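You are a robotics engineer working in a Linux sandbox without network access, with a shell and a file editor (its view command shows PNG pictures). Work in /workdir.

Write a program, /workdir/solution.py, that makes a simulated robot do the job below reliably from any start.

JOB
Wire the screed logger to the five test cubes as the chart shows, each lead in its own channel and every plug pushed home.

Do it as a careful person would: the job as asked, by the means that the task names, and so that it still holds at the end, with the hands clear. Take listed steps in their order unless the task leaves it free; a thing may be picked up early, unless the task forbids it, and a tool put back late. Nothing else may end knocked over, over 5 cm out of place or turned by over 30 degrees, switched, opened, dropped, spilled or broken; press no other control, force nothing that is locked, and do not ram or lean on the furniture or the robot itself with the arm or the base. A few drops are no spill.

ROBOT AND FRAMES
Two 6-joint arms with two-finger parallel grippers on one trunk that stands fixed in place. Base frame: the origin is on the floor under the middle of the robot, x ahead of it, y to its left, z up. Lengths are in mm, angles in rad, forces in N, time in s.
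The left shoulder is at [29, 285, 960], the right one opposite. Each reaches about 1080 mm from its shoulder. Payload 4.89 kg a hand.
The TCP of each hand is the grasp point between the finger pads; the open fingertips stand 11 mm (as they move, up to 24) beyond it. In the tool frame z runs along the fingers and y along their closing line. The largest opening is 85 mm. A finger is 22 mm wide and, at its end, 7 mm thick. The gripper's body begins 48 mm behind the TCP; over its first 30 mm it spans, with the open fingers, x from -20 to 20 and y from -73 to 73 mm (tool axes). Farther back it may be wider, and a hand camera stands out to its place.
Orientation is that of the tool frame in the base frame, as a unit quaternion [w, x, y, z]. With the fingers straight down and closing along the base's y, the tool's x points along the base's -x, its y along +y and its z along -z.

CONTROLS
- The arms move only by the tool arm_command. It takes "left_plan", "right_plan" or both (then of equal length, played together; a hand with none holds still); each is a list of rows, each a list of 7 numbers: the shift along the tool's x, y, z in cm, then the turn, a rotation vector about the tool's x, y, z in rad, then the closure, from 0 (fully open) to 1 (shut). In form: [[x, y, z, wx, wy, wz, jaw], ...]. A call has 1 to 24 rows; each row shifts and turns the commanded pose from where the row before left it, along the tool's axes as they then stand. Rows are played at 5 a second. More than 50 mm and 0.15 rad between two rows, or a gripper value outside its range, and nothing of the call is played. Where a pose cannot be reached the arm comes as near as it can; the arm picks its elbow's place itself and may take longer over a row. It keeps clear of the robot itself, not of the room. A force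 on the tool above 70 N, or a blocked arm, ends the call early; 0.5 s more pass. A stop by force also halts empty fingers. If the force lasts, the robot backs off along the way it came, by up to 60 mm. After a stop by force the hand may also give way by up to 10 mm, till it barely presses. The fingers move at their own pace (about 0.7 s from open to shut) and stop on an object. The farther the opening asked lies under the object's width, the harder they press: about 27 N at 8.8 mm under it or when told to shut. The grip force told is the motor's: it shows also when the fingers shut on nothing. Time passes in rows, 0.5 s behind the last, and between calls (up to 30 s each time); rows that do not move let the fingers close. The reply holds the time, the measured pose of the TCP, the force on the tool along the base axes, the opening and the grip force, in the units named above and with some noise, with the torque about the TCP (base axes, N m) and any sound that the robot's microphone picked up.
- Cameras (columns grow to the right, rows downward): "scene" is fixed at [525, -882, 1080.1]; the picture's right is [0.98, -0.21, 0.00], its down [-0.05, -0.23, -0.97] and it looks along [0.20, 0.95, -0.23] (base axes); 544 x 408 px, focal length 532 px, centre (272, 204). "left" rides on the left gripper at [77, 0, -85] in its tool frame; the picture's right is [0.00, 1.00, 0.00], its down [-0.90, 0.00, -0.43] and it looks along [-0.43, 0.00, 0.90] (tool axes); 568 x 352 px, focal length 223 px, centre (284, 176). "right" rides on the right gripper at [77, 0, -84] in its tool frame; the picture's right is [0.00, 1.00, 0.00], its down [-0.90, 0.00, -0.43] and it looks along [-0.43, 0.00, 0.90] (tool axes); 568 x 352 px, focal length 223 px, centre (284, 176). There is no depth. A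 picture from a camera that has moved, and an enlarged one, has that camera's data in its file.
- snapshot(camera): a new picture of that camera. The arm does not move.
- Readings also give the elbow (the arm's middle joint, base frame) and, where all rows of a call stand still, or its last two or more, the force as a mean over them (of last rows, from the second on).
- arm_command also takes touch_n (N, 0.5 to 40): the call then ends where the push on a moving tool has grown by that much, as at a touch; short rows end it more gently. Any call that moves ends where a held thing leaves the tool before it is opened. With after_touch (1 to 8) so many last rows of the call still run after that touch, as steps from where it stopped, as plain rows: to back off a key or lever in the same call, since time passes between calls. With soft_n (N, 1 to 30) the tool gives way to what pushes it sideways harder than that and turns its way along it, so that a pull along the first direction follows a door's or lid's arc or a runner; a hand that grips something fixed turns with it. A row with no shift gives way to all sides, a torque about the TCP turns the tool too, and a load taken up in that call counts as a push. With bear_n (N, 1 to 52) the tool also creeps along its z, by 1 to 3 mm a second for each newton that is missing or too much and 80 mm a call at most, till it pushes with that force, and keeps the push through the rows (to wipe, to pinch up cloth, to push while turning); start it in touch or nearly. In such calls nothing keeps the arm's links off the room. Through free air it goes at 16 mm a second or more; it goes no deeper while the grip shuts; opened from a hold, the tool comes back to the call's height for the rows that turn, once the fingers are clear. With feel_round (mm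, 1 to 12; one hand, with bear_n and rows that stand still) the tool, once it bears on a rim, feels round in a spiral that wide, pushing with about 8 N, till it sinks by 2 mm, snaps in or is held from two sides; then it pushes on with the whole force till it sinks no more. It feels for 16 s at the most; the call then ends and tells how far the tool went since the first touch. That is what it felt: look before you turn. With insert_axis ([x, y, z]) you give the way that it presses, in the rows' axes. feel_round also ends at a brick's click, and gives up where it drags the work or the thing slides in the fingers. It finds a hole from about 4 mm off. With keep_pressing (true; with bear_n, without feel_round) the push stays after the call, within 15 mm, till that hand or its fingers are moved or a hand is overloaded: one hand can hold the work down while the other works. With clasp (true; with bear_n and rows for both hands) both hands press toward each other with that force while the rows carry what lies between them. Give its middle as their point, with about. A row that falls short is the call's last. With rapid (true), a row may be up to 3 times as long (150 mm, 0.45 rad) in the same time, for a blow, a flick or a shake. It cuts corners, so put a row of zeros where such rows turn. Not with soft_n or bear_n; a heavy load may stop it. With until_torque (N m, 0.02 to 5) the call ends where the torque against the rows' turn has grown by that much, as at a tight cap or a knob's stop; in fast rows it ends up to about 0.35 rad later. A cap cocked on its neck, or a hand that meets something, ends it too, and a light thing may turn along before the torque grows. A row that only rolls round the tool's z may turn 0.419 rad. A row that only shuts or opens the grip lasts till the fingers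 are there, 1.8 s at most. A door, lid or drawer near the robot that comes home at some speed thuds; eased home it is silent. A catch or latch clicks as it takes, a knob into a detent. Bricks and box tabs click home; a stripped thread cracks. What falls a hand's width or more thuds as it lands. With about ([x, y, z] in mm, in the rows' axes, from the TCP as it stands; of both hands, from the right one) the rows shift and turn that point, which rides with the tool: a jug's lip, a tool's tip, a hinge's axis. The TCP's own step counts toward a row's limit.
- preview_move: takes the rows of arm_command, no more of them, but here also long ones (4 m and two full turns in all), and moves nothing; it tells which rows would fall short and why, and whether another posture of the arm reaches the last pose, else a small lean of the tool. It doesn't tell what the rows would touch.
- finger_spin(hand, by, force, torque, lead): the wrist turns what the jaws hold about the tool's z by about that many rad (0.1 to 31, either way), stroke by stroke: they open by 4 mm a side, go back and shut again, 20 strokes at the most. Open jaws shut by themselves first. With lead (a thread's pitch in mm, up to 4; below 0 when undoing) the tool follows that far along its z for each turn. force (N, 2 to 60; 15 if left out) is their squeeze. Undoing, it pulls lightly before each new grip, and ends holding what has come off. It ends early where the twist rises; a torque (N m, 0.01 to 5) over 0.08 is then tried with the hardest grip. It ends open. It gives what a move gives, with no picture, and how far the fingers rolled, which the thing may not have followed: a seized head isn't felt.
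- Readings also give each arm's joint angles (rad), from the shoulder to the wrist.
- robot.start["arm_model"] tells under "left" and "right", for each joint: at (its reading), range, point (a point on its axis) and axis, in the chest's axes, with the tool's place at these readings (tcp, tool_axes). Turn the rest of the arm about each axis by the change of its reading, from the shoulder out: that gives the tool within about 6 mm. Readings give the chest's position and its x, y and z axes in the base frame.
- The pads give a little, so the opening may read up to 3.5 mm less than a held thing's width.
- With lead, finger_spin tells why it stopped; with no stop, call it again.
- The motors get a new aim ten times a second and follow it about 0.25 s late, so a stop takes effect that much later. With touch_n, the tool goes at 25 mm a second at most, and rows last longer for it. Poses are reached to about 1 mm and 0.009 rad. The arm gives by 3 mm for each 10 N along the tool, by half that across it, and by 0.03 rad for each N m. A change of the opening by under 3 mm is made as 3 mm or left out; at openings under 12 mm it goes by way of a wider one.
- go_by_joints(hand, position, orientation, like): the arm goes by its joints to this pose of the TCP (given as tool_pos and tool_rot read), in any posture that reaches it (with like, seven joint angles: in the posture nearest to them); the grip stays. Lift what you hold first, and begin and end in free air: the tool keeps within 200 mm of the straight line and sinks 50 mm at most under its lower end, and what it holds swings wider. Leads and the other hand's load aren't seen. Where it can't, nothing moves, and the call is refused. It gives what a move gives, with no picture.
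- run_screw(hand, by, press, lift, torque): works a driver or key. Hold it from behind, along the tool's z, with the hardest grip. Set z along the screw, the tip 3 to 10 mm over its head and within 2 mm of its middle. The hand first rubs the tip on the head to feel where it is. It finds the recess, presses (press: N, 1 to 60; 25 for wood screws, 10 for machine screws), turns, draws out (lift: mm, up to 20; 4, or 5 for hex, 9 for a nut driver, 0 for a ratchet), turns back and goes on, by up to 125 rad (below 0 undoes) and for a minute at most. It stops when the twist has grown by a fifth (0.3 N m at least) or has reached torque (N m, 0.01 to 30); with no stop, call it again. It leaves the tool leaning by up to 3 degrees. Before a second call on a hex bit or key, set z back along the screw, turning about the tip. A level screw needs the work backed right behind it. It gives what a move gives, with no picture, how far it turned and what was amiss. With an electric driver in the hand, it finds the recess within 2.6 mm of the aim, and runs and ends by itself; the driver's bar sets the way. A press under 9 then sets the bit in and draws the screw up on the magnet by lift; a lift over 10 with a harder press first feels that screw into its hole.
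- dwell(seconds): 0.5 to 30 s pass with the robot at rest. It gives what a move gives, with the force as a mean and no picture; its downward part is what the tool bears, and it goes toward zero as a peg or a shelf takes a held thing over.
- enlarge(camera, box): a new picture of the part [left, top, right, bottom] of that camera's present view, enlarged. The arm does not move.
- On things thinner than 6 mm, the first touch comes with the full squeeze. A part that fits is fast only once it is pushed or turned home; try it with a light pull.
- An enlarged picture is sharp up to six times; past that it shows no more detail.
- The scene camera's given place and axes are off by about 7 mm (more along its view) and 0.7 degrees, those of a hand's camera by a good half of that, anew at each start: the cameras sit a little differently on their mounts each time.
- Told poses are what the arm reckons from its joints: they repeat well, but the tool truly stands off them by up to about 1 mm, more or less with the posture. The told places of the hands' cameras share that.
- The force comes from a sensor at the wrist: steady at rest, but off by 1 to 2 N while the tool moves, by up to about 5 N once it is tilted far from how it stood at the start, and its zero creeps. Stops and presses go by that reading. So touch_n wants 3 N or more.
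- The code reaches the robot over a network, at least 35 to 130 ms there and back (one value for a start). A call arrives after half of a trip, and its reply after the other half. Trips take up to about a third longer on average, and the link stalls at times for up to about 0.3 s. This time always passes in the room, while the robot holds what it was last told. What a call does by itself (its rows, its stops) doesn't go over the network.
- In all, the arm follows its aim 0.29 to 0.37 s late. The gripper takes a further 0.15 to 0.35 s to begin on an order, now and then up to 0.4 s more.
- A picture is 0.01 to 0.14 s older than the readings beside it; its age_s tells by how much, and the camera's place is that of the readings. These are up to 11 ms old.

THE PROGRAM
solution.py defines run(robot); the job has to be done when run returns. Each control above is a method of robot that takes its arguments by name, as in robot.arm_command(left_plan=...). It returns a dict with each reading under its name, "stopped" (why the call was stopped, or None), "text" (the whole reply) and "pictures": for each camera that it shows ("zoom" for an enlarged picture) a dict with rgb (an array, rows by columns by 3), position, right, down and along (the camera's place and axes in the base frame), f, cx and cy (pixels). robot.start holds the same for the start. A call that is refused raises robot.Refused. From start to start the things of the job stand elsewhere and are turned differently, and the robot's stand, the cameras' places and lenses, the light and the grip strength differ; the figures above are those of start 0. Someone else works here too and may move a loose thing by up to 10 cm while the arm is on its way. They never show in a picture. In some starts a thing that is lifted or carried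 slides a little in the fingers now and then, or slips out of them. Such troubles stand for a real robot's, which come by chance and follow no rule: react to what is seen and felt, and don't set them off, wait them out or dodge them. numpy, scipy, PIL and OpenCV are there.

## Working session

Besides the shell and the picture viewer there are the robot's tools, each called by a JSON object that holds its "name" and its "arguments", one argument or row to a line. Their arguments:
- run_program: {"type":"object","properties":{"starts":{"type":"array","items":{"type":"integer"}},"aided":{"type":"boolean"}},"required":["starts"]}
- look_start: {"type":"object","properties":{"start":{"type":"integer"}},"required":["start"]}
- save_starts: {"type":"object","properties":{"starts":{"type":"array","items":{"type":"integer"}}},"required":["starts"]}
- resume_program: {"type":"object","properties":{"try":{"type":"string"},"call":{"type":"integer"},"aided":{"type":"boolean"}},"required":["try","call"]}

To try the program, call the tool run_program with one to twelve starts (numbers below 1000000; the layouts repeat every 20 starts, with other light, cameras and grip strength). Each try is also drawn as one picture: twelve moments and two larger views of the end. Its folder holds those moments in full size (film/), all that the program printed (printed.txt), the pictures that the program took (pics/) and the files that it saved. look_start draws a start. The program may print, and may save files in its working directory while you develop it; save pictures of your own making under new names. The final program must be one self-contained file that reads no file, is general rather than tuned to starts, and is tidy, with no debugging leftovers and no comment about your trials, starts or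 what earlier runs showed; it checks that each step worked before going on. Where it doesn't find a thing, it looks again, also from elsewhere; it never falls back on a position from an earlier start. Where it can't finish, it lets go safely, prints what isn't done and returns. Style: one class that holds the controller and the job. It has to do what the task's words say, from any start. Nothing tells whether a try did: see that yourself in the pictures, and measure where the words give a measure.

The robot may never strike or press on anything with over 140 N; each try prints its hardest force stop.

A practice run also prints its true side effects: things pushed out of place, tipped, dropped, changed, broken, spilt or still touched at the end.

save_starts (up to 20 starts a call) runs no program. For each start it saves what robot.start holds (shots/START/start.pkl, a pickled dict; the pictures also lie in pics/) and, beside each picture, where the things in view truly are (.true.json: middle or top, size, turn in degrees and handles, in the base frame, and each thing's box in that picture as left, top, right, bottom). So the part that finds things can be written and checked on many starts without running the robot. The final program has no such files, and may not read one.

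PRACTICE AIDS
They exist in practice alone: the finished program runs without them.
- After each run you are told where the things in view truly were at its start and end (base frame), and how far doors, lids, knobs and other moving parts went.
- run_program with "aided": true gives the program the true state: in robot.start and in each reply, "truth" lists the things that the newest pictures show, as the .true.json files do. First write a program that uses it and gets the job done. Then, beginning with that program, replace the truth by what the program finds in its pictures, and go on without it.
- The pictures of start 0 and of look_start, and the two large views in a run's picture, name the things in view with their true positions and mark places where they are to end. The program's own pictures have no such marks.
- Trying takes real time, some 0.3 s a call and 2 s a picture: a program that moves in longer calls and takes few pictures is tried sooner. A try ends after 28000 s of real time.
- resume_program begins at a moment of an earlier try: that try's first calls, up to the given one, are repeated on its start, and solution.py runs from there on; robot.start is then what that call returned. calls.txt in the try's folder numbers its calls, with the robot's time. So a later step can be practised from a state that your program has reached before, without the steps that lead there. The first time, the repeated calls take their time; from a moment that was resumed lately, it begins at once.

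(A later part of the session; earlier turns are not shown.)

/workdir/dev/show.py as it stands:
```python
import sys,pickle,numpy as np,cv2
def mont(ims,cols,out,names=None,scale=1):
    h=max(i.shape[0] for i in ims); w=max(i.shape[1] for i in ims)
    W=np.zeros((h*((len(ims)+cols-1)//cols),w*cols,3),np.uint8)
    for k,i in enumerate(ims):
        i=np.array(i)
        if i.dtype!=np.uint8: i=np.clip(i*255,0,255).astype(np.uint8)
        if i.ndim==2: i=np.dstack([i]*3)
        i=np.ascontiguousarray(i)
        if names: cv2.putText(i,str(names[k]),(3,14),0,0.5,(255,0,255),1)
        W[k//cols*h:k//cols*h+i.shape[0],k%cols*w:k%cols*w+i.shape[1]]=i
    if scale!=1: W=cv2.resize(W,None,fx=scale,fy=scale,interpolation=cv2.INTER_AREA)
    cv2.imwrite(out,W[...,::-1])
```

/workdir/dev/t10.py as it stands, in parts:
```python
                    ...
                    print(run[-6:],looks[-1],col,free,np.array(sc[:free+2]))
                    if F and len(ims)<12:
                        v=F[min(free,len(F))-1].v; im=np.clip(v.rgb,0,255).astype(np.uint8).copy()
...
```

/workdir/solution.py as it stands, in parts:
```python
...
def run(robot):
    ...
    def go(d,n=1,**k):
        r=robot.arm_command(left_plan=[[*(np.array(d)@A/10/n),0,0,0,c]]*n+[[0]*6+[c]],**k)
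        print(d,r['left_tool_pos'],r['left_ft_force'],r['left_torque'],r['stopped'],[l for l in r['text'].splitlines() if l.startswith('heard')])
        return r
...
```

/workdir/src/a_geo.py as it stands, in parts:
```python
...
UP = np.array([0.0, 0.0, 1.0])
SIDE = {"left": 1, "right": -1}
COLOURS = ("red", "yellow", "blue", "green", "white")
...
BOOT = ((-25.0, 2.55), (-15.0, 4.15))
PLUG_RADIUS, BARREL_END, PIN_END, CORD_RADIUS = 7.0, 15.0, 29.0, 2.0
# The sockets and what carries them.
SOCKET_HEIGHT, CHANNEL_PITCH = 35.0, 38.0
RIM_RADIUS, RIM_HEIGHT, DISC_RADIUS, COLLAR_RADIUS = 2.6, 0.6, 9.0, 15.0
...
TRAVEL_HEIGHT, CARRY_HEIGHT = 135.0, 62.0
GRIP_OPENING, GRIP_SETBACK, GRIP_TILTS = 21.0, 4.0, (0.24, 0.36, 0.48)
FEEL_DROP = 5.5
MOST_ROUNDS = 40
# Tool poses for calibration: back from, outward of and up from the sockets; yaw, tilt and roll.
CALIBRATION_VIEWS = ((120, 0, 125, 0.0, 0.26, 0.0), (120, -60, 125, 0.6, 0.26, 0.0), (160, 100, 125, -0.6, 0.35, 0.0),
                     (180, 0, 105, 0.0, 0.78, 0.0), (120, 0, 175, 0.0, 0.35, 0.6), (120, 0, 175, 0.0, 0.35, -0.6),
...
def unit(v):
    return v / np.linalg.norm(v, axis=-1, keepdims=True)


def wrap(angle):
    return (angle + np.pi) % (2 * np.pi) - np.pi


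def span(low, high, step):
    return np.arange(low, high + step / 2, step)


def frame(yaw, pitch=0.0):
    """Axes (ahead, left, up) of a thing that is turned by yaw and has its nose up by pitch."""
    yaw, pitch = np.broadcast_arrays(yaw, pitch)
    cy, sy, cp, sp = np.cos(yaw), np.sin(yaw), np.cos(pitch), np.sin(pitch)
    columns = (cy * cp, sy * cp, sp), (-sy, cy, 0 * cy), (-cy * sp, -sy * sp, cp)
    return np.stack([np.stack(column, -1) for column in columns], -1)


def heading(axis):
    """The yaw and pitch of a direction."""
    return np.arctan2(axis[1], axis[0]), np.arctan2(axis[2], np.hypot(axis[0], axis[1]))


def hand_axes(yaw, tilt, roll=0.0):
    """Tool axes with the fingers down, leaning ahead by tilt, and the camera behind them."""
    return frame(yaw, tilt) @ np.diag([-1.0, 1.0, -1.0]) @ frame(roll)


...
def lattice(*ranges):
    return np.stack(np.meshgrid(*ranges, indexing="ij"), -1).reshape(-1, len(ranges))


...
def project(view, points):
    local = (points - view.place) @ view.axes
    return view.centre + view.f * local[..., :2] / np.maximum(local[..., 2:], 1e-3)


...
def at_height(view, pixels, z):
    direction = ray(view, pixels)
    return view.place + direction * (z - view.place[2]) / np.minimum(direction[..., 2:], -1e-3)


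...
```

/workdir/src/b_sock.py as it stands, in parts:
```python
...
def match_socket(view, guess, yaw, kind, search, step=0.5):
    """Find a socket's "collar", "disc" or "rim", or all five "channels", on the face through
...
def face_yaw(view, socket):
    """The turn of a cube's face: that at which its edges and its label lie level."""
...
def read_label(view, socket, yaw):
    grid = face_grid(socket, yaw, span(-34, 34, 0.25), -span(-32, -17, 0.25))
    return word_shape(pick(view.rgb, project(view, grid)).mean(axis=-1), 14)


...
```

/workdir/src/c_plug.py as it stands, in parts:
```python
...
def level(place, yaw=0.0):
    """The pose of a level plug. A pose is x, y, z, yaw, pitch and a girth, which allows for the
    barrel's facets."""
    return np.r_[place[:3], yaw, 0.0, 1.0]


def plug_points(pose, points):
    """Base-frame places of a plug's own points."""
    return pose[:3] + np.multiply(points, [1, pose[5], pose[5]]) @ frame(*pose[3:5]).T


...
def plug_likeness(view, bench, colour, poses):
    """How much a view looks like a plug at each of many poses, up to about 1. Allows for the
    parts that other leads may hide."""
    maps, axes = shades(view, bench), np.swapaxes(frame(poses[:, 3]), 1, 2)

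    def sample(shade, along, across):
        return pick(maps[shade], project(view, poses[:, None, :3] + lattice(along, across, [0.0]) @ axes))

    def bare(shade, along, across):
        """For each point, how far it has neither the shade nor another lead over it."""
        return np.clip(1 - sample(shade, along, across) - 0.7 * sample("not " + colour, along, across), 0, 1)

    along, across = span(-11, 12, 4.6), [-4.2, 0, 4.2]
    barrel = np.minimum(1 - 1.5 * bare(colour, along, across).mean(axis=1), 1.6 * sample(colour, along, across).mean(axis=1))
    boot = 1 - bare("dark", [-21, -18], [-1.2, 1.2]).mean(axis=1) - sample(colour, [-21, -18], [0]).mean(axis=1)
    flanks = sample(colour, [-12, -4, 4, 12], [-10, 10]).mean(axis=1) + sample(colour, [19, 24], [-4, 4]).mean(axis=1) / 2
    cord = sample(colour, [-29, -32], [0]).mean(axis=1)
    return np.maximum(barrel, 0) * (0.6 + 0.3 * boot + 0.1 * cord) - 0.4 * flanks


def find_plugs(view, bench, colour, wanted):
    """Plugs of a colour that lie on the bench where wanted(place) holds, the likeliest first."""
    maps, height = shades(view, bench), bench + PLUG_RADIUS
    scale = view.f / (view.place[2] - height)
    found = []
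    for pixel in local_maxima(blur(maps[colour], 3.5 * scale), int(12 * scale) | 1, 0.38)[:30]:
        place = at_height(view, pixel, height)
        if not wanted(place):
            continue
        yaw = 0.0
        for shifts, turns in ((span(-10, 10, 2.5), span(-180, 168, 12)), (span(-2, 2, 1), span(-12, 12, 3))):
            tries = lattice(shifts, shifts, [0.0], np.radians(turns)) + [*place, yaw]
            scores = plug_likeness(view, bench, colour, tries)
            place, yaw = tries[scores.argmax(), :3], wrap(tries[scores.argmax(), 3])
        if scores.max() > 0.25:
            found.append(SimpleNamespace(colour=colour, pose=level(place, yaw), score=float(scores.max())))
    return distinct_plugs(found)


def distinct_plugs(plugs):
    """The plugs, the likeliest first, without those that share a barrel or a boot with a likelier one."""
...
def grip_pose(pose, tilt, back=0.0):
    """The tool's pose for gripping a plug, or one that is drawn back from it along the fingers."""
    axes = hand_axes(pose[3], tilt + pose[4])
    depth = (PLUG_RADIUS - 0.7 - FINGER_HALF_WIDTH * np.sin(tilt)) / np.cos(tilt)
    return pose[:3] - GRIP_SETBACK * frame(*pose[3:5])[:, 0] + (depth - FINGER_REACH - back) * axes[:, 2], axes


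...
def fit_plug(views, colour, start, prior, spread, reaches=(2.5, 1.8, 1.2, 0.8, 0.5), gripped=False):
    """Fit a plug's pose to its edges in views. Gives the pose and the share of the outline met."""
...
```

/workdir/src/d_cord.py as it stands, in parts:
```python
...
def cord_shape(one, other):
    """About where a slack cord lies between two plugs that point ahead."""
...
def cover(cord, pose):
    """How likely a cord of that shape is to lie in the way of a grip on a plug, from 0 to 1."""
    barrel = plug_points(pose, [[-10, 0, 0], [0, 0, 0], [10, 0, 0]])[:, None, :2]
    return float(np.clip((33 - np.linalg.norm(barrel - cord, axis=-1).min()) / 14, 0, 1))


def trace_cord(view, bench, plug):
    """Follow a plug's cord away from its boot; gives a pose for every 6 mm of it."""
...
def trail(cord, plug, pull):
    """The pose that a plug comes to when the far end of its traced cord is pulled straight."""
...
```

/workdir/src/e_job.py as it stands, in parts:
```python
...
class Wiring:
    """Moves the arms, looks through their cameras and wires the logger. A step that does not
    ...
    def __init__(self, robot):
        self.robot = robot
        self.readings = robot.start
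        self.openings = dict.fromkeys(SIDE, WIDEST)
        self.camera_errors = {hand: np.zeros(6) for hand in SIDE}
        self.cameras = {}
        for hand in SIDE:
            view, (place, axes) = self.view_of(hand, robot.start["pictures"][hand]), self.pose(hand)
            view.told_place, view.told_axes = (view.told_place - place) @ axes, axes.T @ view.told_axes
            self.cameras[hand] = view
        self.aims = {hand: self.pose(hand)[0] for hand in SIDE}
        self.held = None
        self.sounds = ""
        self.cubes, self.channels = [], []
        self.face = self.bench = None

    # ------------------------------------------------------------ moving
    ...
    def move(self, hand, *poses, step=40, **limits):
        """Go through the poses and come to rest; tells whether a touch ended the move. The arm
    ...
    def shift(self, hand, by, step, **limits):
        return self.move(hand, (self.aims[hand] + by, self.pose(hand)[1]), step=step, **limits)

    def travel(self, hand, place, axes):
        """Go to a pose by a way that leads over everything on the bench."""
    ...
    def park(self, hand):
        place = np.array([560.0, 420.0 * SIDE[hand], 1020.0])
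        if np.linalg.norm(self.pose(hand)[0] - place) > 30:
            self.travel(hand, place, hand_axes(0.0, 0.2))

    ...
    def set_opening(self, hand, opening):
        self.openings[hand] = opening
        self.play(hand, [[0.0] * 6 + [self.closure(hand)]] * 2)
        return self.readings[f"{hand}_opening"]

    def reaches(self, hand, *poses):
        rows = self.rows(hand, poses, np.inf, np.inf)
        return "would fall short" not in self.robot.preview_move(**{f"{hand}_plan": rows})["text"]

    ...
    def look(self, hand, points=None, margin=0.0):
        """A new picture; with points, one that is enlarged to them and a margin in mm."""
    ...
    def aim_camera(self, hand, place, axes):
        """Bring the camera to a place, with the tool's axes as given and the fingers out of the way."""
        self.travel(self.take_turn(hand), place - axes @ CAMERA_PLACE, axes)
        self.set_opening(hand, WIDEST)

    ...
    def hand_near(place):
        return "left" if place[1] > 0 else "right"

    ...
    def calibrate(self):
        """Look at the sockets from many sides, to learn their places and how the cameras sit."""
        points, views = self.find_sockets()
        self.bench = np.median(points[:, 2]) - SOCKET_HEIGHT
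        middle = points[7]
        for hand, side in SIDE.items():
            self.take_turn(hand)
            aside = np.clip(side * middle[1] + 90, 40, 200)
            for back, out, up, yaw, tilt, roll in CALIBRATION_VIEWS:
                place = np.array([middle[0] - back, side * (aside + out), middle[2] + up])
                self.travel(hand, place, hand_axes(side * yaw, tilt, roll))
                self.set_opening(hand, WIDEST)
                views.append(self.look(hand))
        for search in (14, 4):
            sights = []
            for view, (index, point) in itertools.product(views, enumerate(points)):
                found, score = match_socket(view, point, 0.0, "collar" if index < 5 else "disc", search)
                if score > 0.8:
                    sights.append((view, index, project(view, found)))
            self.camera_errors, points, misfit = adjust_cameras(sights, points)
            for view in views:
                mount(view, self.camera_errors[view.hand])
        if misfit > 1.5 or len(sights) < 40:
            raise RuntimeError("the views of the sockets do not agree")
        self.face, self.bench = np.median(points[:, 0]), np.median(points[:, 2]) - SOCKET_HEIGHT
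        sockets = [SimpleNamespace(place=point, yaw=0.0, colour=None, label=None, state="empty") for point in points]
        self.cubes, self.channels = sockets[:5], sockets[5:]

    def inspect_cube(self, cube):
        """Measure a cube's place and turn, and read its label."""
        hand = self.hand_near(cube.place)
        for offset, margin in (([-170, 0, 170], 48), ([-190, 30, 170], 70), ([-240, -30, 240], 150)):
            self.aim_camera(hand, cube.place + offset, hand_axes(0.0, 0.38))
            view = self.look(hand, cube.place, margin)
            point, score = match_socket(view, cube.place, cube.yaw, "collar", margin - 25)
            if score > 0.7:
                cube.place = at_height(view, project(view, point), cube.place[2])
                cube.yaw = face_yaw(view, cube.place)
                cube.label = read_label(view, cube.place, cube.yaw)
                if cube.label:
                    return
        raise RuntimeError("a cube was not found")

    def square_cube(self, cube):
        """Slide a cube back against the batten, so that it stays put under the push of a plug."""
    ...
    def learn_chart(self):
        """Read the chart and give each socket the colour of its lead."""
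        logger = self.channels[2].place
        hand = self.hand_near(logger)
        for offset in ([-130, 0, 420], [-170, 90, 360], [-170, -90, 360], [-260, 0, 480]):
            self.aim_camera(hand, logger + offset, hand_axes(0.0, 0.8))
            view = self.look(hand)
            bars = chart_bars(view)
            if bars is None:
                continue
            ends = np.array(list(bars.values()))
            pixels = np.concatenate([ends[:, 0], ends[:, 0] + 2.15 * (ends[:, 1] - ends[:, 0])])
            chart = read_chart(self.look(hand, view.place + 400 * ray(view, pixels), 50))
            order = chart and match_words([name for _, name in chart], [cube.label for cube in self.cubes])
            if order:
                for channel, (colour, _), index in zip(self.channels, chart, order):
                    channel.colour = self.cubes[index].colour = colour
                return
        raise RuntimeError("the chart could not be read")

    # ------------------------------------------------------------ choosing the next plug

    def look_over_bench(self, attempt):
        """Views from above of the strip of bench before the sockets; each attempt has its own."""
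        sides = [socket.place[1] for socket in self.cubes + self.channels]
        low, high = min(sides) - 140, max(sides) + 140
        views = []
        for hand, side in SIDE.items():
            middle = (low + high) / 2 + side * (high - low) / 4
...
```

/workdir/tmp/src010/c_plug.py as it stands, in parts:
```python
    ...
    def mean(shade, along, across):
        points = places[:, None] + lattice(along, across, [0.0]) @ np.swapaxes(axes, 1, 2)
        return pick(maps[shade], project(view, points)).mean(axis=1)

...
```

View /workdir/tmp/m.png

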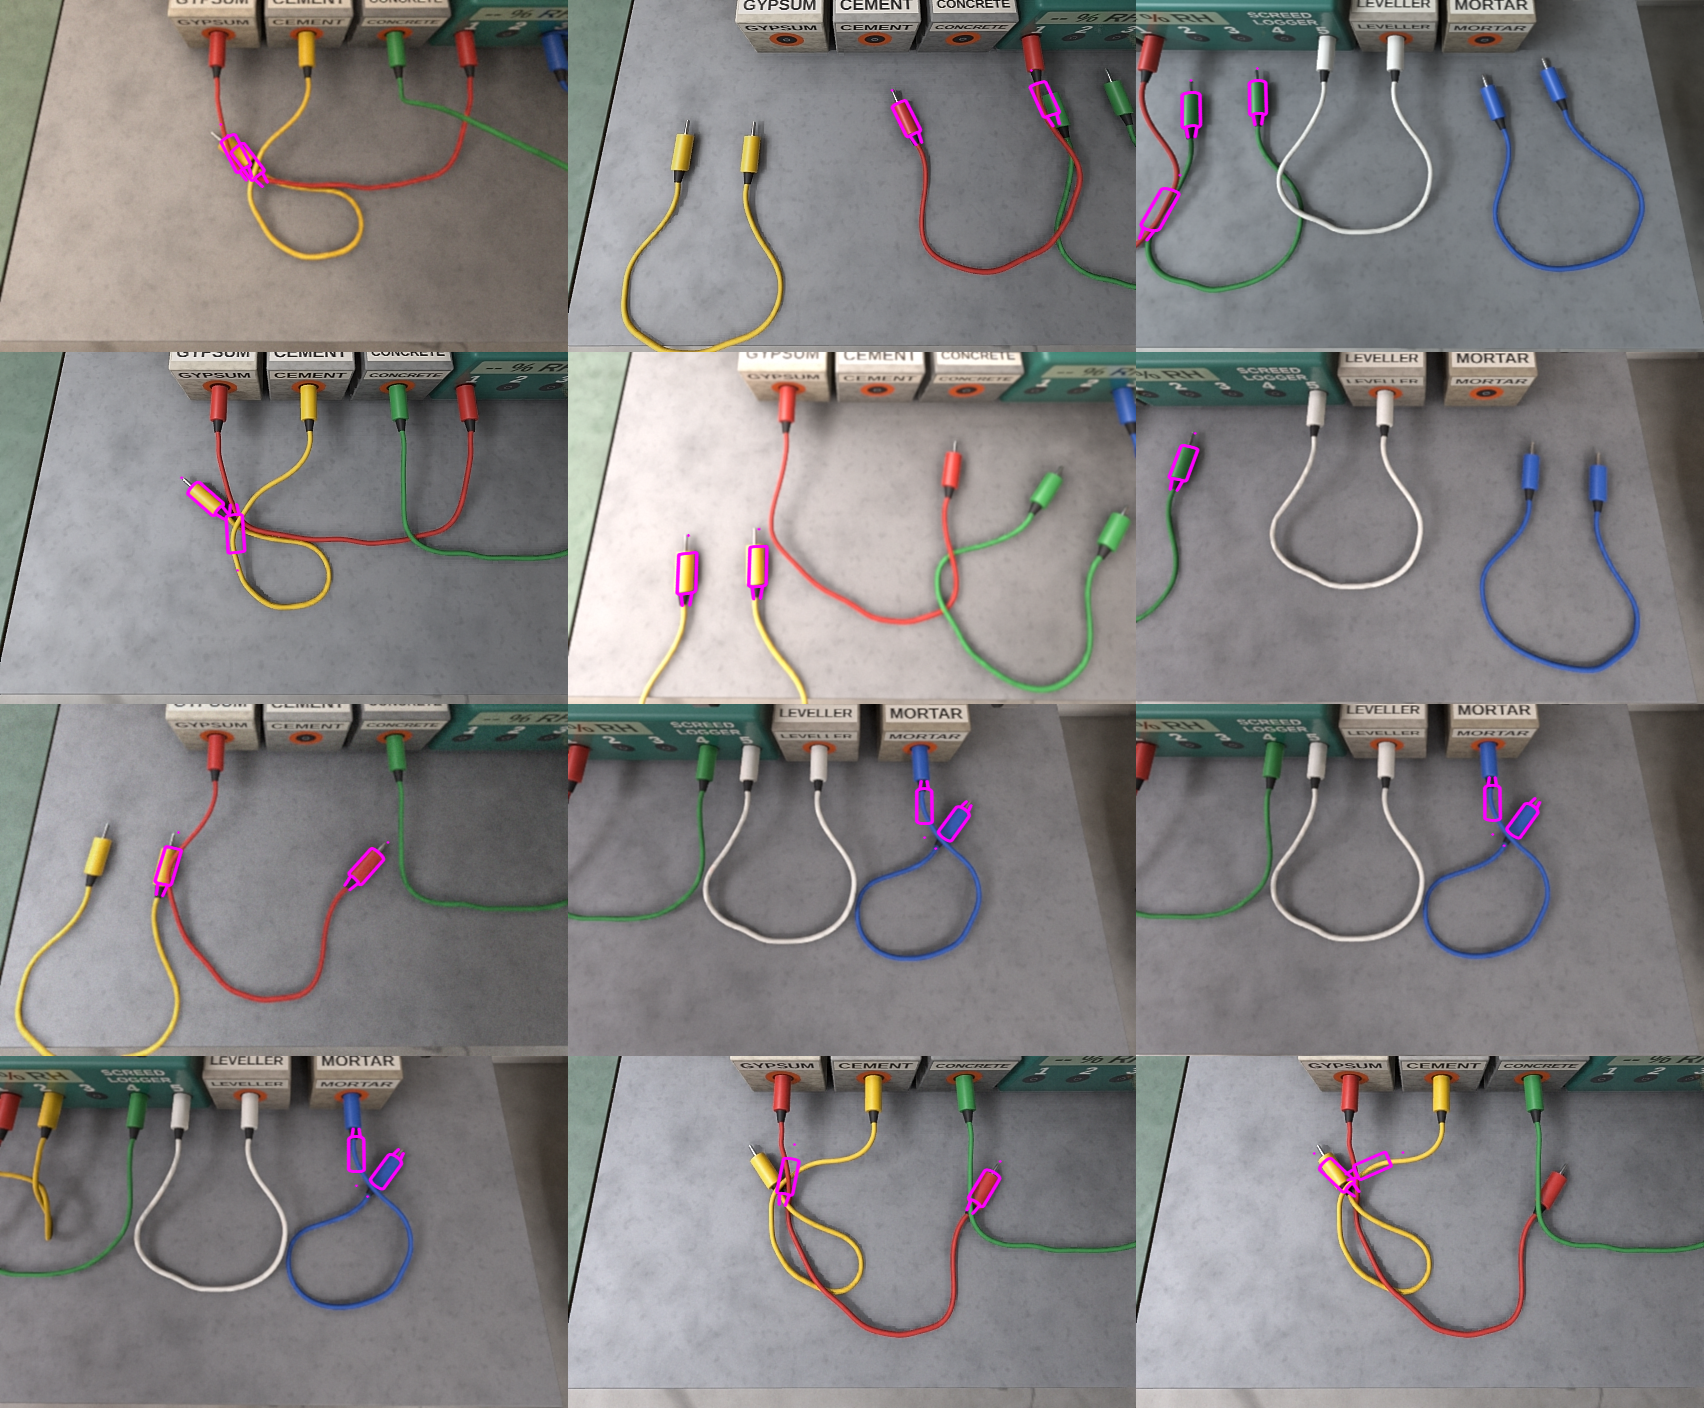

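```bash
cd /workdir && python - <<'E'
def sub(f,a,b,n=1):
    s=open(f).read(); assert s.count(a)>=1,(f,a); open(f,'w').write(s.replace(a,b) if n==0 else s.replace(a,b,n))
sub('src/c_plug.py','scores = plug_likeness(view, bench, colour, tries)','scores = plug_likeness(view, bench, colour, tries) - 0.1 * np.maximum(-np.cos(tries[:, 3]), 0)')
sub('src/c_plug.py','boot = 1 - bare("dark", [-21, -18], [-1.2, 1.2]).mean(axis=1) - sample(colour, [-21, -18], [0]).mean(axis=1)','boot = 1 - bare("dark", [-22, -19.5, -17], [-1.5, 1.5]).mean(axis=1)')
sub('src/c_plug.py','if scores.max() > 0.25:','if scores.max() > 0.35:')
s=open('dev/t10.py').read().replace("if F and len(ims)<12:","if F and len(ims)<12 and run[-1] in '489' and (sc[free-1]<0.66 or sc[free]>0.6):")
open('dev/t10.py','w').write(s)
E
cd dev && time python t10.py
```

```text
start1 415 yellow 1 [0.65 0.39 0.39]
start2 171 red 1 [0.99 0.54 0.51]
start2 171 green 2 [1.   0.96 0.48 0.47]
start3 234 yellow 2 [0.95 0.69 0.   0.  ]
start4 177 green 1 [0.93 0.47 0.43]
start4 246 red 1 [0.97 0.47 0.37]
start4 307 blue 1 [0.7 0.  0. ]
start4 339 blue 1 [0.7 0.  0. ]
start4 568 blue 1 [0.7 0.  0. ]
start5 328 red 1 [0.89 0.51 0.44]
start5 379 yellow 1 [0.84 0.51 0.45]
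start8 171 blue 1 [0.97 0.85 0.  ]
start9 353 red 1 [0.7 0.  0. ]
248 [[0.65 0.78 0.96 1.   1.  ]
 [0.   0.   0.   0.42 0.85]]
real	0m57.886s
user	0m57.662s
sys	0m0.190s
```

View /workdir/tmp/m.png

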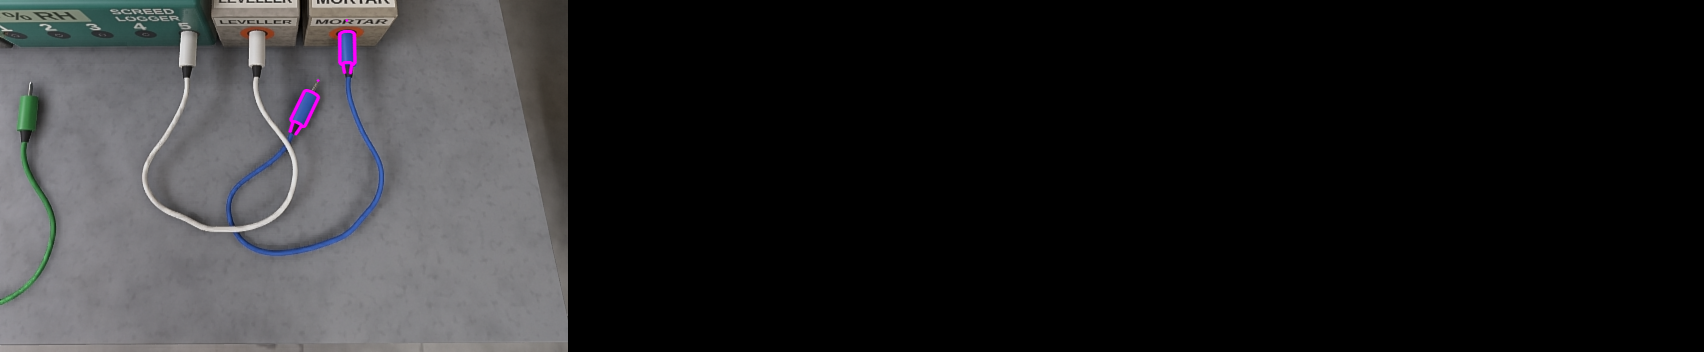

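```bash
cd /workdir && python - <<'E'
s=open('src/e_job.py').read()
a=s.index('    # ------------------------------------------------------------ choosing the next plug')
head=s[:a]
def sub(a,b):
    global head
    assert a in head,a
    head=head.replace(a,b,1)
sub('''        self.cubes, self.channels = [], []
        self.face = self.bench = None
''','''        self.cubes, self.channels, self.sockets = [], [], []
        self.face = self.bench = None
        self.views, self.snags = [], []
        self.blind_rounds = 0
''')
sub('''        sockets = [SimpleNamespace(place=point, yaw=0.0, colour=None, label=None, state="empty") for point in points]
        self.cubes, self.channels = sockets[:5], sockets[5:]
''','''        sockets = [SimpleNamespace(place=point, yaw=0.0, colour=None, label=None, partner=None, plug=None, state="empty",
                                   gap=0.0, doubted=False, shifts=0, setbacks=0) for point in points]
        self.cubes, self.channels = sockets[:5], sockets[5:]
''')
sub('''            if score > 0.7:
                cube.place = at_height(view, project(view, point), cube.place[2])
                cube.yaw = face_yaw(view, cube.place)
                cube.label = read_label(view, cube.place, cube.yaw)
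                if cube.label:
                    return
''','''            if score < 0.7:
                continue
            place = at_height(view, project(view, point), cube.place[2])
            yaw = face_yaw(view, place)
            label = read_label(view, place, yaw)
            if label and (cube.label is None or label[0] @ cube.label[0] > 0.6):
                cube.place, cube.yaw, cube.label, cube.doubted = place, yaw, label, False
                return
''')
sub('''                    channel.colour = self.cubes[index].colour = colour
                return
''','''                    cube = self.cubes[index]
                    channel.colour, channel.partner, cube.colour, cube.partner = colour, cube, colour, channel
                self.sockets = self.cubes + self.channels
                return
''')
body='''    # ------------------------------------------------------------ taking stock

    def look_over_bench(self, attempt):
        """Views from above of the strip of bench before the sockets; each attempt has its own."""
        sides = [socket.place[1] for socket in self.sockets]
        low, high = min(sides) - 140, max(sides) + 140
        self.views = []
        for hand, side in SIDE.items():
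            middle = (low + high) / 2 + side * (high - low) / 4
            wider = 60 * min(attempt, 2)
            strip = lattice([self.face - 245 - wider, self.face], middle + np.array([-215 - wider, 215 + wider]),
                            [self.bench])
            camera = np.array([self.face - 125, middle + (0, 45, -45)[attempt % 3], self.bench + 335 + wider])
            self.aim_camera(hand, camera, hand_axes(0.0, -0.12))
            self.views.append(self.look(hand, strip))
            self.park(hand)

    def view_over(self, place):
        return min(self.views, key=lambda view: abs(view.place[1] - place[1]))

    @staticmethod
    def seat(socket, gap=0.0):
        """The pose of a plug in a socket, with a gap between its barrel and the face."""
        return level(socket.place - (BARREL_END + gap) * frame(socket.yaw)[:, 0], socket.yaw)

    def check_socket(self, socket, view):
        """Whether the socket's plug is "home" or stands "proud", or the socket is "empty"."""
        home = self.seat(socket)
        fits = [fit_plug([view], socket.colour, self.seat(socket, gap), home, [20, 2, 0.2, 0.05, 0.02, 0.01],
                         (2.5, 2.0, 1.5)) for gap in (0, 4, 8, 12)]
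        pose, met = max(fits, key=lambda fit: fit[1])
        if met < 0.45 or plug_likeness(view, self.bench, socket.colour, pose[None])[0] < 0.25:
            return "empty"
        socket.gap = (home - pose)[:3] @ frame(socket.yaw)[:, 0]
        return "home" if socket.gap < 2.5 else "proud"

    def check_sockets(self):
        """Look closely at each socket that the views do not show as it is thought to be."""
        for socket in self.sockets:
            if self.check_socket(socket, self.view_over(socket.place)) != socket.state:
                hand, before = self.hand_near(socket.place), socket.state
                self.aim_camera(hand, socket.place + [-110, 0, 190], hand_axes(0.0, 0.2))
                socket.state = self.check_socket(socket, self.look(hand, socket.place - [22, 0, 0], 38))
                socket.doubted |= socket.state != before

    def find_loose_plugs(self):
        """Give each empty socket the plug on the bench that is meant for it, so that no lead crosses itself."""
        for channel in self.channels:
            ends = sorted((channel, channel.partner), key=lambda socket: socket.place[1])
            free = [socket for socket in ends if socket.state == "empty"]
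            taken = [self.seat(socket)[:3] for socket in ends if socket.state != "empty"]
            found = []
            for view in self.views if free else ():
                images = [at_height(view, project(view, place), self.bench + PLUG_RADIUS) for place in taken]
                found += find_plugs(view, self.bench, channel.colour, lambda place: place[0] < self.face - 8
                                    and all(np.linalg.norm(place - image) > 24 for image in images))
            for plug in found:
                plug.score -= 0.04 * self.snags_at(plug)
            plugs = sorted(distinct_plugs(found)[:len(free)], key=lambda plug: plug.pose[1])
            if len(plugs) < len(free):
                free.sort(key=lambda socket: sum(abs(socket.place[1] - plug.pose[1]) for plug in plugs))
            channel.plug = channel.partner.plug = None
            for socket, plug in zip(free, plugs):
                socket.plug = plug

    def snags_at(self, plug):
        """How often a plug could not be picked up, or was tugged at, where it now lies."""
        return sum(np.linalg.norm(place - plug.pose[:3]) < 15 for place in self.snags)

    # ------------------------------------------------------------ choosing the next move

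    def lead_end(self, socket):
        """Where the plug for a socket is now."""
        return socket.plug.pose if socket.plug else self.seat(socket)

    def other_loose(self, socket):
        """The sockets of the other leads whose plugs lie on the bench."""
        return [other for other in self.sockets if other.plug and other.colour != socket.colour]

    def spread(self, socket, pose):
        """How far apart a lead's ends are with the socket's plug at a pose; below 0 they cross."""
        return (pose[1] - self.lead_end(socket.partner)[1]) * np.sign(socket.place[1] - socket.partner.place[1])

    def cord_with(self, socket, pose):
        return cord_shape(pose, self.lead_end(socket.partner))

    def move_cost(self, socket):
        """How awkward it is to fill a socket next: for its own plug and for those that its cord will pass."""
        plug, seat = socket.plug, self.seat(socket)
        sides = plug.pose[1], seat[1], self.lead_end(socket.partner)[1]
        cost = 8 * finger_clutter(self.view_over(plug.pose), self.bench, plug.pose, plug.colour) + 2 * (1 - plug.score)
        for other in self.other_loose(socket):
            cost += 2 * cover(self.cord_with(socket, seat), other.plug.pose)
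            cost += (min(sides) < other.plug.pose[1] < max(sides)) * (1.5 if other.partner.plug else 0.4)
        if socket.partner.plug:
            cost += 0.3 + 12 * (self.spread(socket, seat) < LEAST_SPREAD)
        return cost + socket.setbacks + abs(seat[1] - plug.pose[1]) / 500

    def spot_cost(self, socket, pose):
        """How bad a pose is for a socket's plug to wait in, given the cords there are and will be."""
        cost = 15 * clutter(self.view_over(pose), self.bench, pose, "not " + socket.colour, 0)
        for channel in self.channels:
            ends = channel, channel.partner
            if channel.colour != socket.colour:
                cost += 0.7 * cover(cord_shape(*map(self.seat, ends)), pose)
                cost += 3 * any(not end.plug for end in ends) * cover(cord_shape(*map(self.lead_end, ends)), pose)
        for other in self.other_loose(socket):
            cost += 1.5 * cover(self.cord_with(socket, pose), other.plug.pose)
            cost += 3 * cover(pose[None, :2], other.plug.pose)
        spread = self.spread(socket, pose)
        cost += max(LEAST_SPREAD - spread, 0) / 4 + max(spread - 200, 0) / 20 + 2 * max(abs(pose[3]) - 0.7, 0)
        return cost + np.linalg.norm(pose[:2] - socket.plug.pose[:2]) / 150

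    def next_move(self):
        """A socket whose plug is to be moved, and the spot to which it must give way, if it must."""
        socket = min((socket for socket in self.sockets if socket.plug), key=self.move_cost)
        cord = self.cord_with(socket, self.seat(socket))
        sides = [other.place[1] for other in self.sockets]
        spots = [level(place) for place in lattice(self.face - np.array([70, 85, 100]),
                                                   span(min(sides) - 90, max(sides) + 130, 6), [self.bench + PLUG_RADIUS])]
        for other in self.other_loose(socket):
            if other.shifts < 2 and cover(cord, other.plug.pose) > 0.3:
                near = [spot for spot in spots if abs(spot[1] - other.plug.pose[1]) < 120]
                costs = [self.spot_cost(other, spot) + 5 * cover(cord, spot) for spot in near]
                if min(costs, default=np.inf) < 3.5:
                    return other, near[np.argmin(costs)]
        return socket, None

    def choose_hand(self, start, goal, tilts=GRIP_TILTS):
        """Park both hands, and choose one, with its tilt, that reaches grips at both poses."""
        for hand in SIDE:
            self.park(hand)
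        hands = sorted(SIDE, key=lambda hand: -SIDE[hand] * (start[1] + 2 * goal[1]))
        for tilt, hand in itertools.product(tilts, hands):
            if self.reaches(hand, *(grip_pose(pose, tilt, back) for pose in (start, goal) for back in (45, 0))):
                return hand, tilt
        raise RuntimeError("no hand reaches far enough")

    # ------------------------------------------------------------ handling a plug

    def measure_plug(self, hand, plug, tilt):
        """Close-ups from straight above the grip and from behind, which leave the hand over the plug."""
        axes = grip_pose(plug.pose, tilt)[1]
        self.aim_camera(hand, plug.pose[:3] - 200 * axes[:, 2], axes)
        above = self.look(hand, plug.pose[:3], 42)
        found = find_plugs(above, self.bench, plug.colour, lambda place: np.linalg.norm(place - plug.pose[:3]) < 25)
        if not found:
            raise RuntimeError(f"the {plug.colour} plug is not where it was seen")
        pose, _ = fit_plug([above], plug.colour, found[0].pose, found[0].pose, [20, 20, 2, 0.5, 0.05, 0.03])
        if finger_clutter(above, self.bench, pose, plug.colour) > 0.07 + 0.07 * self.snags_at(plug):
            raise RuntimeError(f"a cord lies at the {plug.colour} plug")
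        self.openings[hand] = GRIP_OPENING
        self.travel(hand, *grip_pose(pose, tilt, 70))
        behind = self.look(hand, pose[:3], 30)
        fits = []
        for rise in (0, 3, 6, 10):
            start = np.r_[at_height(above, project(above, pose[:3]), self.bench + PLUG_RADIUS + rise), pose[3:]]
            fits.append(fit_plug([above, behind], plug.colour, start, pose, [20, 20, 5, 0.5, 0.1, 0.03]))
        pose, met = max(fits, key=lambda fit: fit[1])
        if met < 0.45:
            raise RuntimeError(f"the {plug.colour} plug cannot be made out")
        return pose

    def close_on(self, hand, pose, tilt):
        """Lower the fingers on both sides of a pose, down to the bench, and shut them; gives the opening."""
        place, axes = grip_pose(pose, tilt)
        down = axes[:, 2]
        if self.move(hand, (place - 18 * down, axes), step=10, touch_n=5):
            raise RuntimeError("the fingers met something on the way down")
        self.move(hand, (place - 16 * down, axes))
        if self.move(hand, (place - 5 * down, axes), (place + 2.5 * down, axes), step=1.5, touch_n=3.5):
            self.shift(hand, -0.8 * down, 1)
        if (place - self.pose(hand)[0]) @ down > 5.5:
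            raise RuntimeError("the fingers did not get down")
        return self.set_opening(hand, 0.0)

    def grip(self, hand, pose, tilt):
        if abs(self.close_on(hand, pose, tilt) - 2 * PLUG_RADIUS) > 1.2:
            raise RuntimeError("the fingers did not close on the plug alone")
        place, axes = self.pose(hand)
        self.held = SimpleNamespace(hand=hand, offset=(pose[:3] - place) @ axes * [1, 0, 1],
                                    axis=unit(frame(*pose[3:5])[:, 0] @ axes * [1, 0, 1]))

    def pick_up(self, plug, goal):
        """Grip a plug with a hand that also reaches the goal, and back it out from under any cord."""
        try:
            hand, tilt = self.choose_hand(plug.pose, goal)
            self.grip(hand, self.measure_plug(hand, plug, tilt), tilt)
        finally:
            if not self.held:
                self.snags.append(plug.pose[:3])
        start = self.held_pose()
        raised = start[:3] + 6 * UP
        self.tow(self.holding(raised, start[3]), self.holding(raised - 28 * frame(start[3])[:, 0], start[3]))

    def held_pose(self):
        place, axes = self.pose(self.held.hand)
        return np.r_[place + axes @ self.held.offset, heading(axes @ self.held.axis), 1.0]

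    def holding(self, place, yaw):
        """The tool's pose that has the held plug level at a place."""
        axes = frame(yaw) @ frame(*self.held_pose()[3:5]).T @ self.pose(self.held.hand)[1]
        return place - axes @ self.held.offset, axes

    def tow(self, *poses):
        """Move the held plug through tool poses, and give way if its cord pulls back."""
        hand = self.held.hand
        if self.move(hand, *poses, step=10, touch_n=7):
            self.shift(hand, 15 * unit(np.add(self.readings[f"{hand}_ft_force"], 1e-3)) * [1, 1, 0], 5, touch_n=7)
            raise RuntimeError("the lead is caught")

    def carry(self, goal, yaw):
        """Take the held plug to a place. The longer the way, the higher its cord is lifted over the others."""
        start = self.held_pose()
        height = self.bench + CARRY_HEIGHT + min(0.15 * abs(goal[1] - start[1]), 35)
        first, last = (np.r_[min(place[0], self.face - PIN_END - 12), place[1], height] for place in (start, goal))
        self.tow(self.holding(first, start[3]), self.holding(last, yaw), self.holding(goal, yaw))

    def let_go(self, hand):
        self.held = None
        self.set_opening(hand, max(self.openings[hand], GRIP_OPENING + 2))
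        self.shift(hand, -45 * self.pose(hand)[1][:, 2], 15)

    def lay_down(self):
        """Put the held plug on the bench, clear of the sockets."""
        hand, pose = self.held.hand, self.held_pose()
        if self.readings[f"{hand}_opening"] > PLUG_RADIUS:
            if pose[0] > self.face - 65:
                self.shift(hand, [self.face - 75 - pose[0], 0, 0], 5, touch_n=7)
            self.shift(hand, (self.bench + PLUG_RADIUS - 3 - pose[2]) * UP, 3, touch_n=3.5)
        self.let_go(hand)

    def drag_clear(self, socket):
        """Pull a plug that cannot be gripped into the open, by a free stretch of its cord."""
        plug = socket.plug
        self.snags.append(plug.pose[:3])
        hand = self.hand_near(plug.pose)
        self.aim_camera(hand, np.r_[min(plug.pose[0] - 45, self.face - 125), plug.pose[1], self.bench + 300],
                        hand_axes(0.0, -0.12))
        view = self.look(hand, plug.pose[:3] - [30, 0, 0], 110)
        cord, options = trace_cord(view, self.bench, plug), []
        for index, pose in enumerate(cord):
            hold = level(np.r_[pose[:2], self.bench + PLUG_RADIUS], wrap(2 * pose[3]) / 2)
            crowd = finger_clutter(view, self.bench, hold, plug.colour, CORD_RADIUS)
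            if index < 1 or crowd > 0.12 or not self.face - BENCH_DEPTH < hold[0] < self.face - 60:
                continue
            for turn, length in lattice(span(-1.6, 1.6, 0.4), [35, 60, 85]):
                pull = length * frame(pose[3] + turn)[:, 0]
                spot = trail(cord[:index + 1], plug, pull)
                if self.face - BENCH_DEPTH + 25 < spot[0] < self.face - 65 > hold[0] + pull[0]:
                    stays = cover(plug.pose[None, :2], spot)
                    options.append((self.spot_cost(socket, spot) + 2 * stays + 25 * crowd + 0.15 * index, hold, pull))
        if not options:
            raise RuntimeError(f"the {plug.colour} cord is nowhere free to be gripped")
        _, hold, pull = min(options, key=lambda option: option[0])
        hand, tilt = self.choose_hand(hold, hold + np.r_[pull, 0, 0, 0], (0.08, *GRIP_TILTS))
        self.openings[hand] = 15.0
        self.travel(hand, *grip_pose(hold, tilt, 50))
        if self.close_on(hand, hold, tilt) > 3 * CORD_RADIUS:
            raise RuntimeError("the fingers did not close on the cord alone")
        self.shift(hand, 7 * UP, 4, touch_n=5)
        self.shift(hand, pull, 6, touch_n=5)
        self.let_go(hand)

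    # ------------------------------------------------------------ putting a plug in

    def sight_held(self, colour, other):
        """Look how the plug sits in the fingers; the view also takes in another point."""
        hand, prior = self.held.hand, self.held_pose()
        if abs(self.readings[f"{hand}_opening"] - 2 * PLUG_RADIUS) > 2:
            raise RuntimeError("the plug has left the fingers")
        ahead = frame(*prior[3:5])[:, 0]
        view = self.look(hand, [prior[:3] + BOOT[0][0] * ahead, other], 6)
        spread = [4, 2, 2, 0.02, 0.08, 0.02]
        pose, met = fit_plug([view], colour, prior, prior, spread, gripped=True)
        if met < 0.75:
            starts = [prior + np.r_[slide * ahead, 0, pitch, 0]
                      for slide, pitch in lattice(span(-12, 12, 4), span(-0.4, 0.4, 0.2))]
            fits = [fit_plug([view], colour, start, start, spread, gripped=True) for start in starts]
            pose, met = max([(pose, met + 0.03)] + fits, key=lambda fit: fit[1])
        if met < 0.45:
            raise RuntimeError("the plug cannot be made out in the fingers")
        place, axes = self.pose(hand)
        self.held.offset, self.held.axis = (pose[:3] - place) @ axes, frame(*pose[3:5])[:, 0] @ axes
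        return view

    def find_hole(self, socket):
        """Rest the pin on the face under the socket, where a picture shows the way from one to
        the other free of any error in depth. Gives the plug's place with the pin at the hole."""
        hand, ahead = self.held.hand, frame(socket.yaw)[:, 0]
        under = socket.place - PIN_END * ahead - FEEL_DROP * UP
        self.move(hand, self.holding(under - 7 * ahead, socket.yaw), step=4, touch_n=4)
        if not self.move(hand, self.holding(under + 8 * ahead, socket.yaw), step=0.8, touch_n=3):
            raise RuntimeError("the pin did not meet the face")
        view = self.sight_held(socket.colour, socket.place + 4 * UP)
        pose = self.held_pose()
        tip = plug_points(pose, [PIN_END, 0, 0])
        guess = socket.place + ahead * ((tip - socket.place) @ ahead)
        hole, score = match_socket(view, guess, socket.yaw, "rim", 6, 0.1)
        if score < 0.4:
            raise RuntimeError("the socket cannot be made out")
        return pose[:3] + hole - tip + RIM_HEIGHT * UP

    def enter(self, socket):
        """Bring the held plug's pin into its socket; gives the way that is left to go."""
        hand, ahead = self.held.hand, frame(socket.yaw)[:, 0]
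        self.carry(socket.place - (PIN_END + 14) * ahead - FEEL_DROP * UP, socket.yaw)
        self.sight_held(socket.colour, socket.place)
        for _ in range(3):
            mouth = self.find_hole(socket)
            self.shift(hand, -3 * ahead, 3)
            axes = self.pose(hand)[1]
            place = mouth - axes @ self.held.offset
            self.move(hand, (place - 2 * ahead, axes), step=4)
            self.move(hand, (place + 5.5 * ahead, axes), step=0.8, touch_n=10)
            if (self.pose(hand)[0] - place) @ ahead > 2.5:
                return PIN_END - BARREL_END - (self.aims[hand] - place) @ ahead
            self.shift(hand, -5 * ahead, 3)
        raise RuntimeError("the pin did not go in")

    def push_home(self, socket, way):
        """Push the held plug on until it snaps in. One that does not is drawn out again."""
        hand, ahead = self.held.hand, frame(socket.yaw)[:, 0]
        self.sounds = ""
        for length in (way + 1.5, 3, 2.5, 2.5):
            self.shift(hand, length * ahead, 1.5, touch_n=28)
            push = -np.dot(self.readings[f"{hand}_ft_force"], ahead)
            if "snap" in self.sounds or push > 28:
                break
        self.shift(hand, -PUSH_GIVE * push * ahead, 3)
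        if "snap" in self.sounds or self.shift(hand, -20 * ahead, 2, touch_n=9):
            socket.state = "home"
            self.let_go(hand)
        else:
            socket.state = "empty"
            raise RuntimeError(f"the {socket.colour} plug did not snap in")

    def plug_in(self, socket):
        self.pick_up(socket.plug, self.seat(socket, -8))
        socket.doubted = True
        self.push_home(socket, self.enter(socket))
        socket.doubted = False

    def push_again(self, socket):
        """Take hold of a plug that stands proud and push it home."""
        pose = self.seat(socket, socket.gap)
        hand, tilt = self.choose_hand(pose, self.seat(socket, -8))
        self.openings[hand] = GRIP_OPENING
        self.travel(hand, *grip_pose(pose, tilt, 50))
        self.grip(hand, pose, tilt)
        self.push_home(socket, socket.gap)

    def give_way(self, socket, spot):
        """Move a socket's plug to a spot where the next cord will not cover it."""
        socket.shifts += 1
        self.pick_up(socket.plug, spot)
        self.carry(spot[:3] + 12 * UP, spot[3])
        self.lay_down()

    # ------------------------------------------------------------ the whole job

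    def get_clear(self):
        """Let go safely of whatever is held and park both hands."""
        if self.held:
            self.lay_down()
        for hand in SIDE:
            if self.openings[hand] < GRIP_OPENING:
                self.let_go(hand)
            if self.bench is not None:
                self.park(hand)

    def prepare(self):
        self.calibrate()
        for cube in self.cubes:
            self.inspect_cube(cube)
            self.square_cube(cube)
        self.learn_chart()

    def work(self):
        """Take stock and make one move; tells whether the job is done."""
        if not self.sockets:
            self.prepare()
        for cube in self.cubes:
            if cube.doubted:
                cube.doubted = False
                self.inspect_cube(cube)
                self.square_cube(cube)
        self.look_over_bench(self.blind_rounds)
        self.check_sockets()
        if all(socket.state == "home" for socket in self.sockets):
            return True
        self.find_loose_plugs()
        proud = [socket for socket in self.sockets if socket.state == "proud" and socket.setbacks < 6]
        if not proud and not any(socket.plug for socket in self.sockets):
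            self.blind_rounds += 1
            raise RuntimeError("no loose plug was found")
        self.blind_rounds = 0
        socket, spot = (proud[0], None) if proud else self.next_move()
        try:
            if proud:
                self.push_again(socket)
            elif self.snags_at(socket.plug) % 2:
                self.drag_clear(socket)
            elif spot is not None:
                self.give_way(socket, spot)
            else:
                self.plug_in(socket)
        except RuntimeError:
            socket.setbacks += 1
            raise
        return False

    def attempt(self, step):
        """Carry out a step and give its result, or None after a setback."""
        try:
            return step()
        except (RuntimeError, self.robot.Refused) as setback:
            self.report(f"Setback: {setback}.")
            return None

    @staticmethod
    def report(text):
        print(text)

    def run(self):
        for _ in range(MOST_ROUNDS):
            done = self.attempt(self.work)
            for _ in range(3):
                if self.attempt(self.get_clear) is not None:
                    break
            if done or self.blind_rounds > 5:
                break
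        if not self.sockets:
            self.report("Not done: no lead is plugged in, as the sockets or the chart could not be made out.")
        for socket in self.sockets:
            if socket.state != "home":
                where = "cube" if socket.label else "channel"
                self.report(f"Not done: the {socket.colour} lead is not home in its {where}.")


def run(robot):
    Wiring(robot).run()
'''
body=body.replace('''            if self.bench is not None:
                self.park(hand)
''','''            if self.bench is not None:
                self.park(hand)
        return True
''')
open('src/e_job.py','w').write(head+body)
s=open('src/a_geo.py').read()
s=s.replace('FEEL_DROP = 5.5\nMOST_ROUNDS = 40','''FEEL_DROP = 5.5
PUSH_GIVE = 0.2  # how far the arm yields to each newton
LEAST_SPREAD = 52.0  # nearer together than this, the ends of a lead get in each other's way
MOST_ROUNDS = 45''').replace('SOCKET_HEIGHT, CHANNEL_PITCH = 35.0, 38.0','SOCKET_HEIGHT, CHANNEL_PITCH, BENCH_DEPTH = 35.0, 38.0, 220.0')
open('src/a_geo.py','w').write(s)
E
cat > dev/t11.py <<'E'
# offline planner check on the 20 layouts with an abstract model
from lib import *
exec(open('/workdir/src/e_job.py').read())
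clutter=lambda *a:0.0
finger_clutter=lambda *a:0.0
for s in range(20):
    T={}
    for cam in ('left','right','scene'):
        for t in json.load(open(f'/workdir/shots/{s}/pics/000_{cam}.true.json'))['things']: T[(t['name'],tuple(t['centre']))]=t
    T=list(T.values())
    cub={t['name'].split()[0]:t['centre'] for t in T if t['name'].endswith('cube')}
    lg=[t for t in T if 'logger' in t['name']]
    if len(cub)<5 or not lg: print(s,'incomplete',list(cub)); continue
    face=838 if cub['cement'][0]<895 else 888; y0=lg[0]['centre'][1]
    J=Wiring.__new__(Wiring); J.face,J.bench=face,740.; J.snags=[]; J.views=[SimpleNamespace(place=np.zeros(3))]
    mk=lambda y,c:SimpleNamespace(place=np.array([face,y,775.]),yaw=0.,colour=c,state='empty',shifts=0,setbacks=0,plug=None)
    J.channels=[mk(y0+76-38*i,c) for i,c in enumerate(COLOURS)]
    J.cubes=[mk(cub[n][1],c) for n,c in zip(('gypsum','cement','mortar','concrete','leveller'),COLOURS)]
    J.sockets=J.cubes+J.channels; ok=True
    for a,b in zip(J.cubes,J.channels):
        a.partner,b.partner=b,a
        P=sorted([t for t in T if t['name']==a.colour+' plug'],key=lambda t:t['centre'][1])
        if len(P)!=2: ok=False; break
        for so,t in zip(sorted((a,b),key=lambda x:x.place[1]),P): so.plug=SimpleNamespace(colour=a.colour,score=1.,pose=level(np.array(t['centre']),np.radians(t['yaw']+90)))
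    if not ok: print(s,'plugs missing'); continue
    out=[]
    while any(x.plug for x in J.sockets):
        so,spot=J.next_move(); nm=so.colour[0]+('L' if so.place[1]>so.partner.place[1] else 'R')
        if spot is not None:
            out.append(f'[{nm} {so.plug.pose[1]-y0:.0f}>{spot[1]-y0:.0f}]'); so.shifts+=1; so.plug.pose=spot
        else:
            c=[(o.colour[0],cover(J.cord_with(so,J.seat(so)),o.plug.pose)) for o in J.other_loose(so)]
            out.append(nm+''.join(f'!{k}{v:.1f}' for k,v in c if v>0.3)); so.plug=None; so.state='home'
        if so.partner.plug:
            e=J.lead_end(so); d=so.partner.plug.pose[1]-e[1]
            if abs(d)>250: so.partner.plug.pose=level(np.r_[face-130,e[1]+250*np.sign(d),747],np.sign(d)*1.1)
    print(s,' '.join(out))
E
cd dev && time python t11.py
```

```text
0 incomplete []
1 incomplete ['cement']
2 incomplete ['mortar']
3 incomplete ['mortar']
4 incomplete []
5 incomplete ['mortar']
6 incomplete ['mortar']
7 incomplete ['mortar']
8 incomplete []
9 incomplete []
10 incomplete ['gypsum']
11 incomplete []
12 incomplete ['gypsum']
13 incomplete ['mortar']
14 incomplete ['gypsum']
15 incomplete ['mortar']
16 incomplete ['gypsum']
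17 incomplete ['mortar']
18 incomplete ['gypsum']
19 incomplete ['gypsum']
real	0m0.539s
user	0m0.647s
sys	0m0.053s
```

```bash
cd /workdir && python - <<'E'
import json
for s in (0,4,9,10):
  for cam in ('left','right','scene'):
    t=json.load(open(f'shots/{s}/pics/000_{cam}.true.json')); print(s,cam,[k for k in t], [(x['name'],x['centre'][:2]) for x in t['things'] if not x['name'].endswith(('lead','plug'))], sum(x['name'].endswith('plug') for x in t['things']))
E
grep -h -E 'cal face' runs/0{07,10}*/log.txt; for s in 1 2 3 4 5 6 8 9; do grep '\] cube' runs/010_start$s/log.txt | awk '{printf "%s ",$5}'; echo; done
```

```text
0 left ['time_s', 'things'] [] 10
0 right ['time_s', 'things'] [] 10
0 scene ['time_s', 'things'] [] 10
4 left ['time_s', 'things'] [] 10
4 right ['time_s', 'things'] [] 10
4 scene ['time_s', 'things'] [] 10
9 left ['time_s', 'things'] [] 10
9 right ['time_s', 'things'] [] 10
9 scene ['time_s', 'things'] [] 10
10 left ['time_s', 'things'] [('gypsum cube', [924.0, 360.0])] 10
10 right ['time_s', 'things'] [('gypsum cube', [924.0, 360.0])] 10
10 scene ['time_s', 'things'] [('gypsum cube', [924.0, 360.0])] 10
[48 t63] cal face 837.03 bench 739.38 y0 -39.61
[48 t61] cal face 838.90 bench 740.72 y0 -41.99
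[48 t61] cal face 888.11 bench 739.52 y0 -40.99
[48 t64] cal face 888.12 bench 739.32 y0 -140.40
[48 t59] cal face 838.76 bench 739.86 y0 58.99
[48 t62] cal face 837.81 bench 738.94 y0 -141.62
[48 t61] cal face 888.53 bench 739.46 y0 -90.76
[48 t60] cal face 888.28 bench 740.54 y0 10.71
251.9 173.8 95.8 837.1 837.5 
250.8 172.6 94.5 837.9 837.9 
251.5 173.1 95.3 887.8 887.9 
151.9 73.8 -4.6 888. 883.6 889. 
352. 274.2 196. -77.1 829.6 838.9 
151.3 73.1 -6. 837. 832.1 837.3 
201.6 123.7 45.5 888.2 888.1 
310. 311.5 224.3 146.4 888.4 888.3 grep: runs/007*/log.txt: No such file or directory
```

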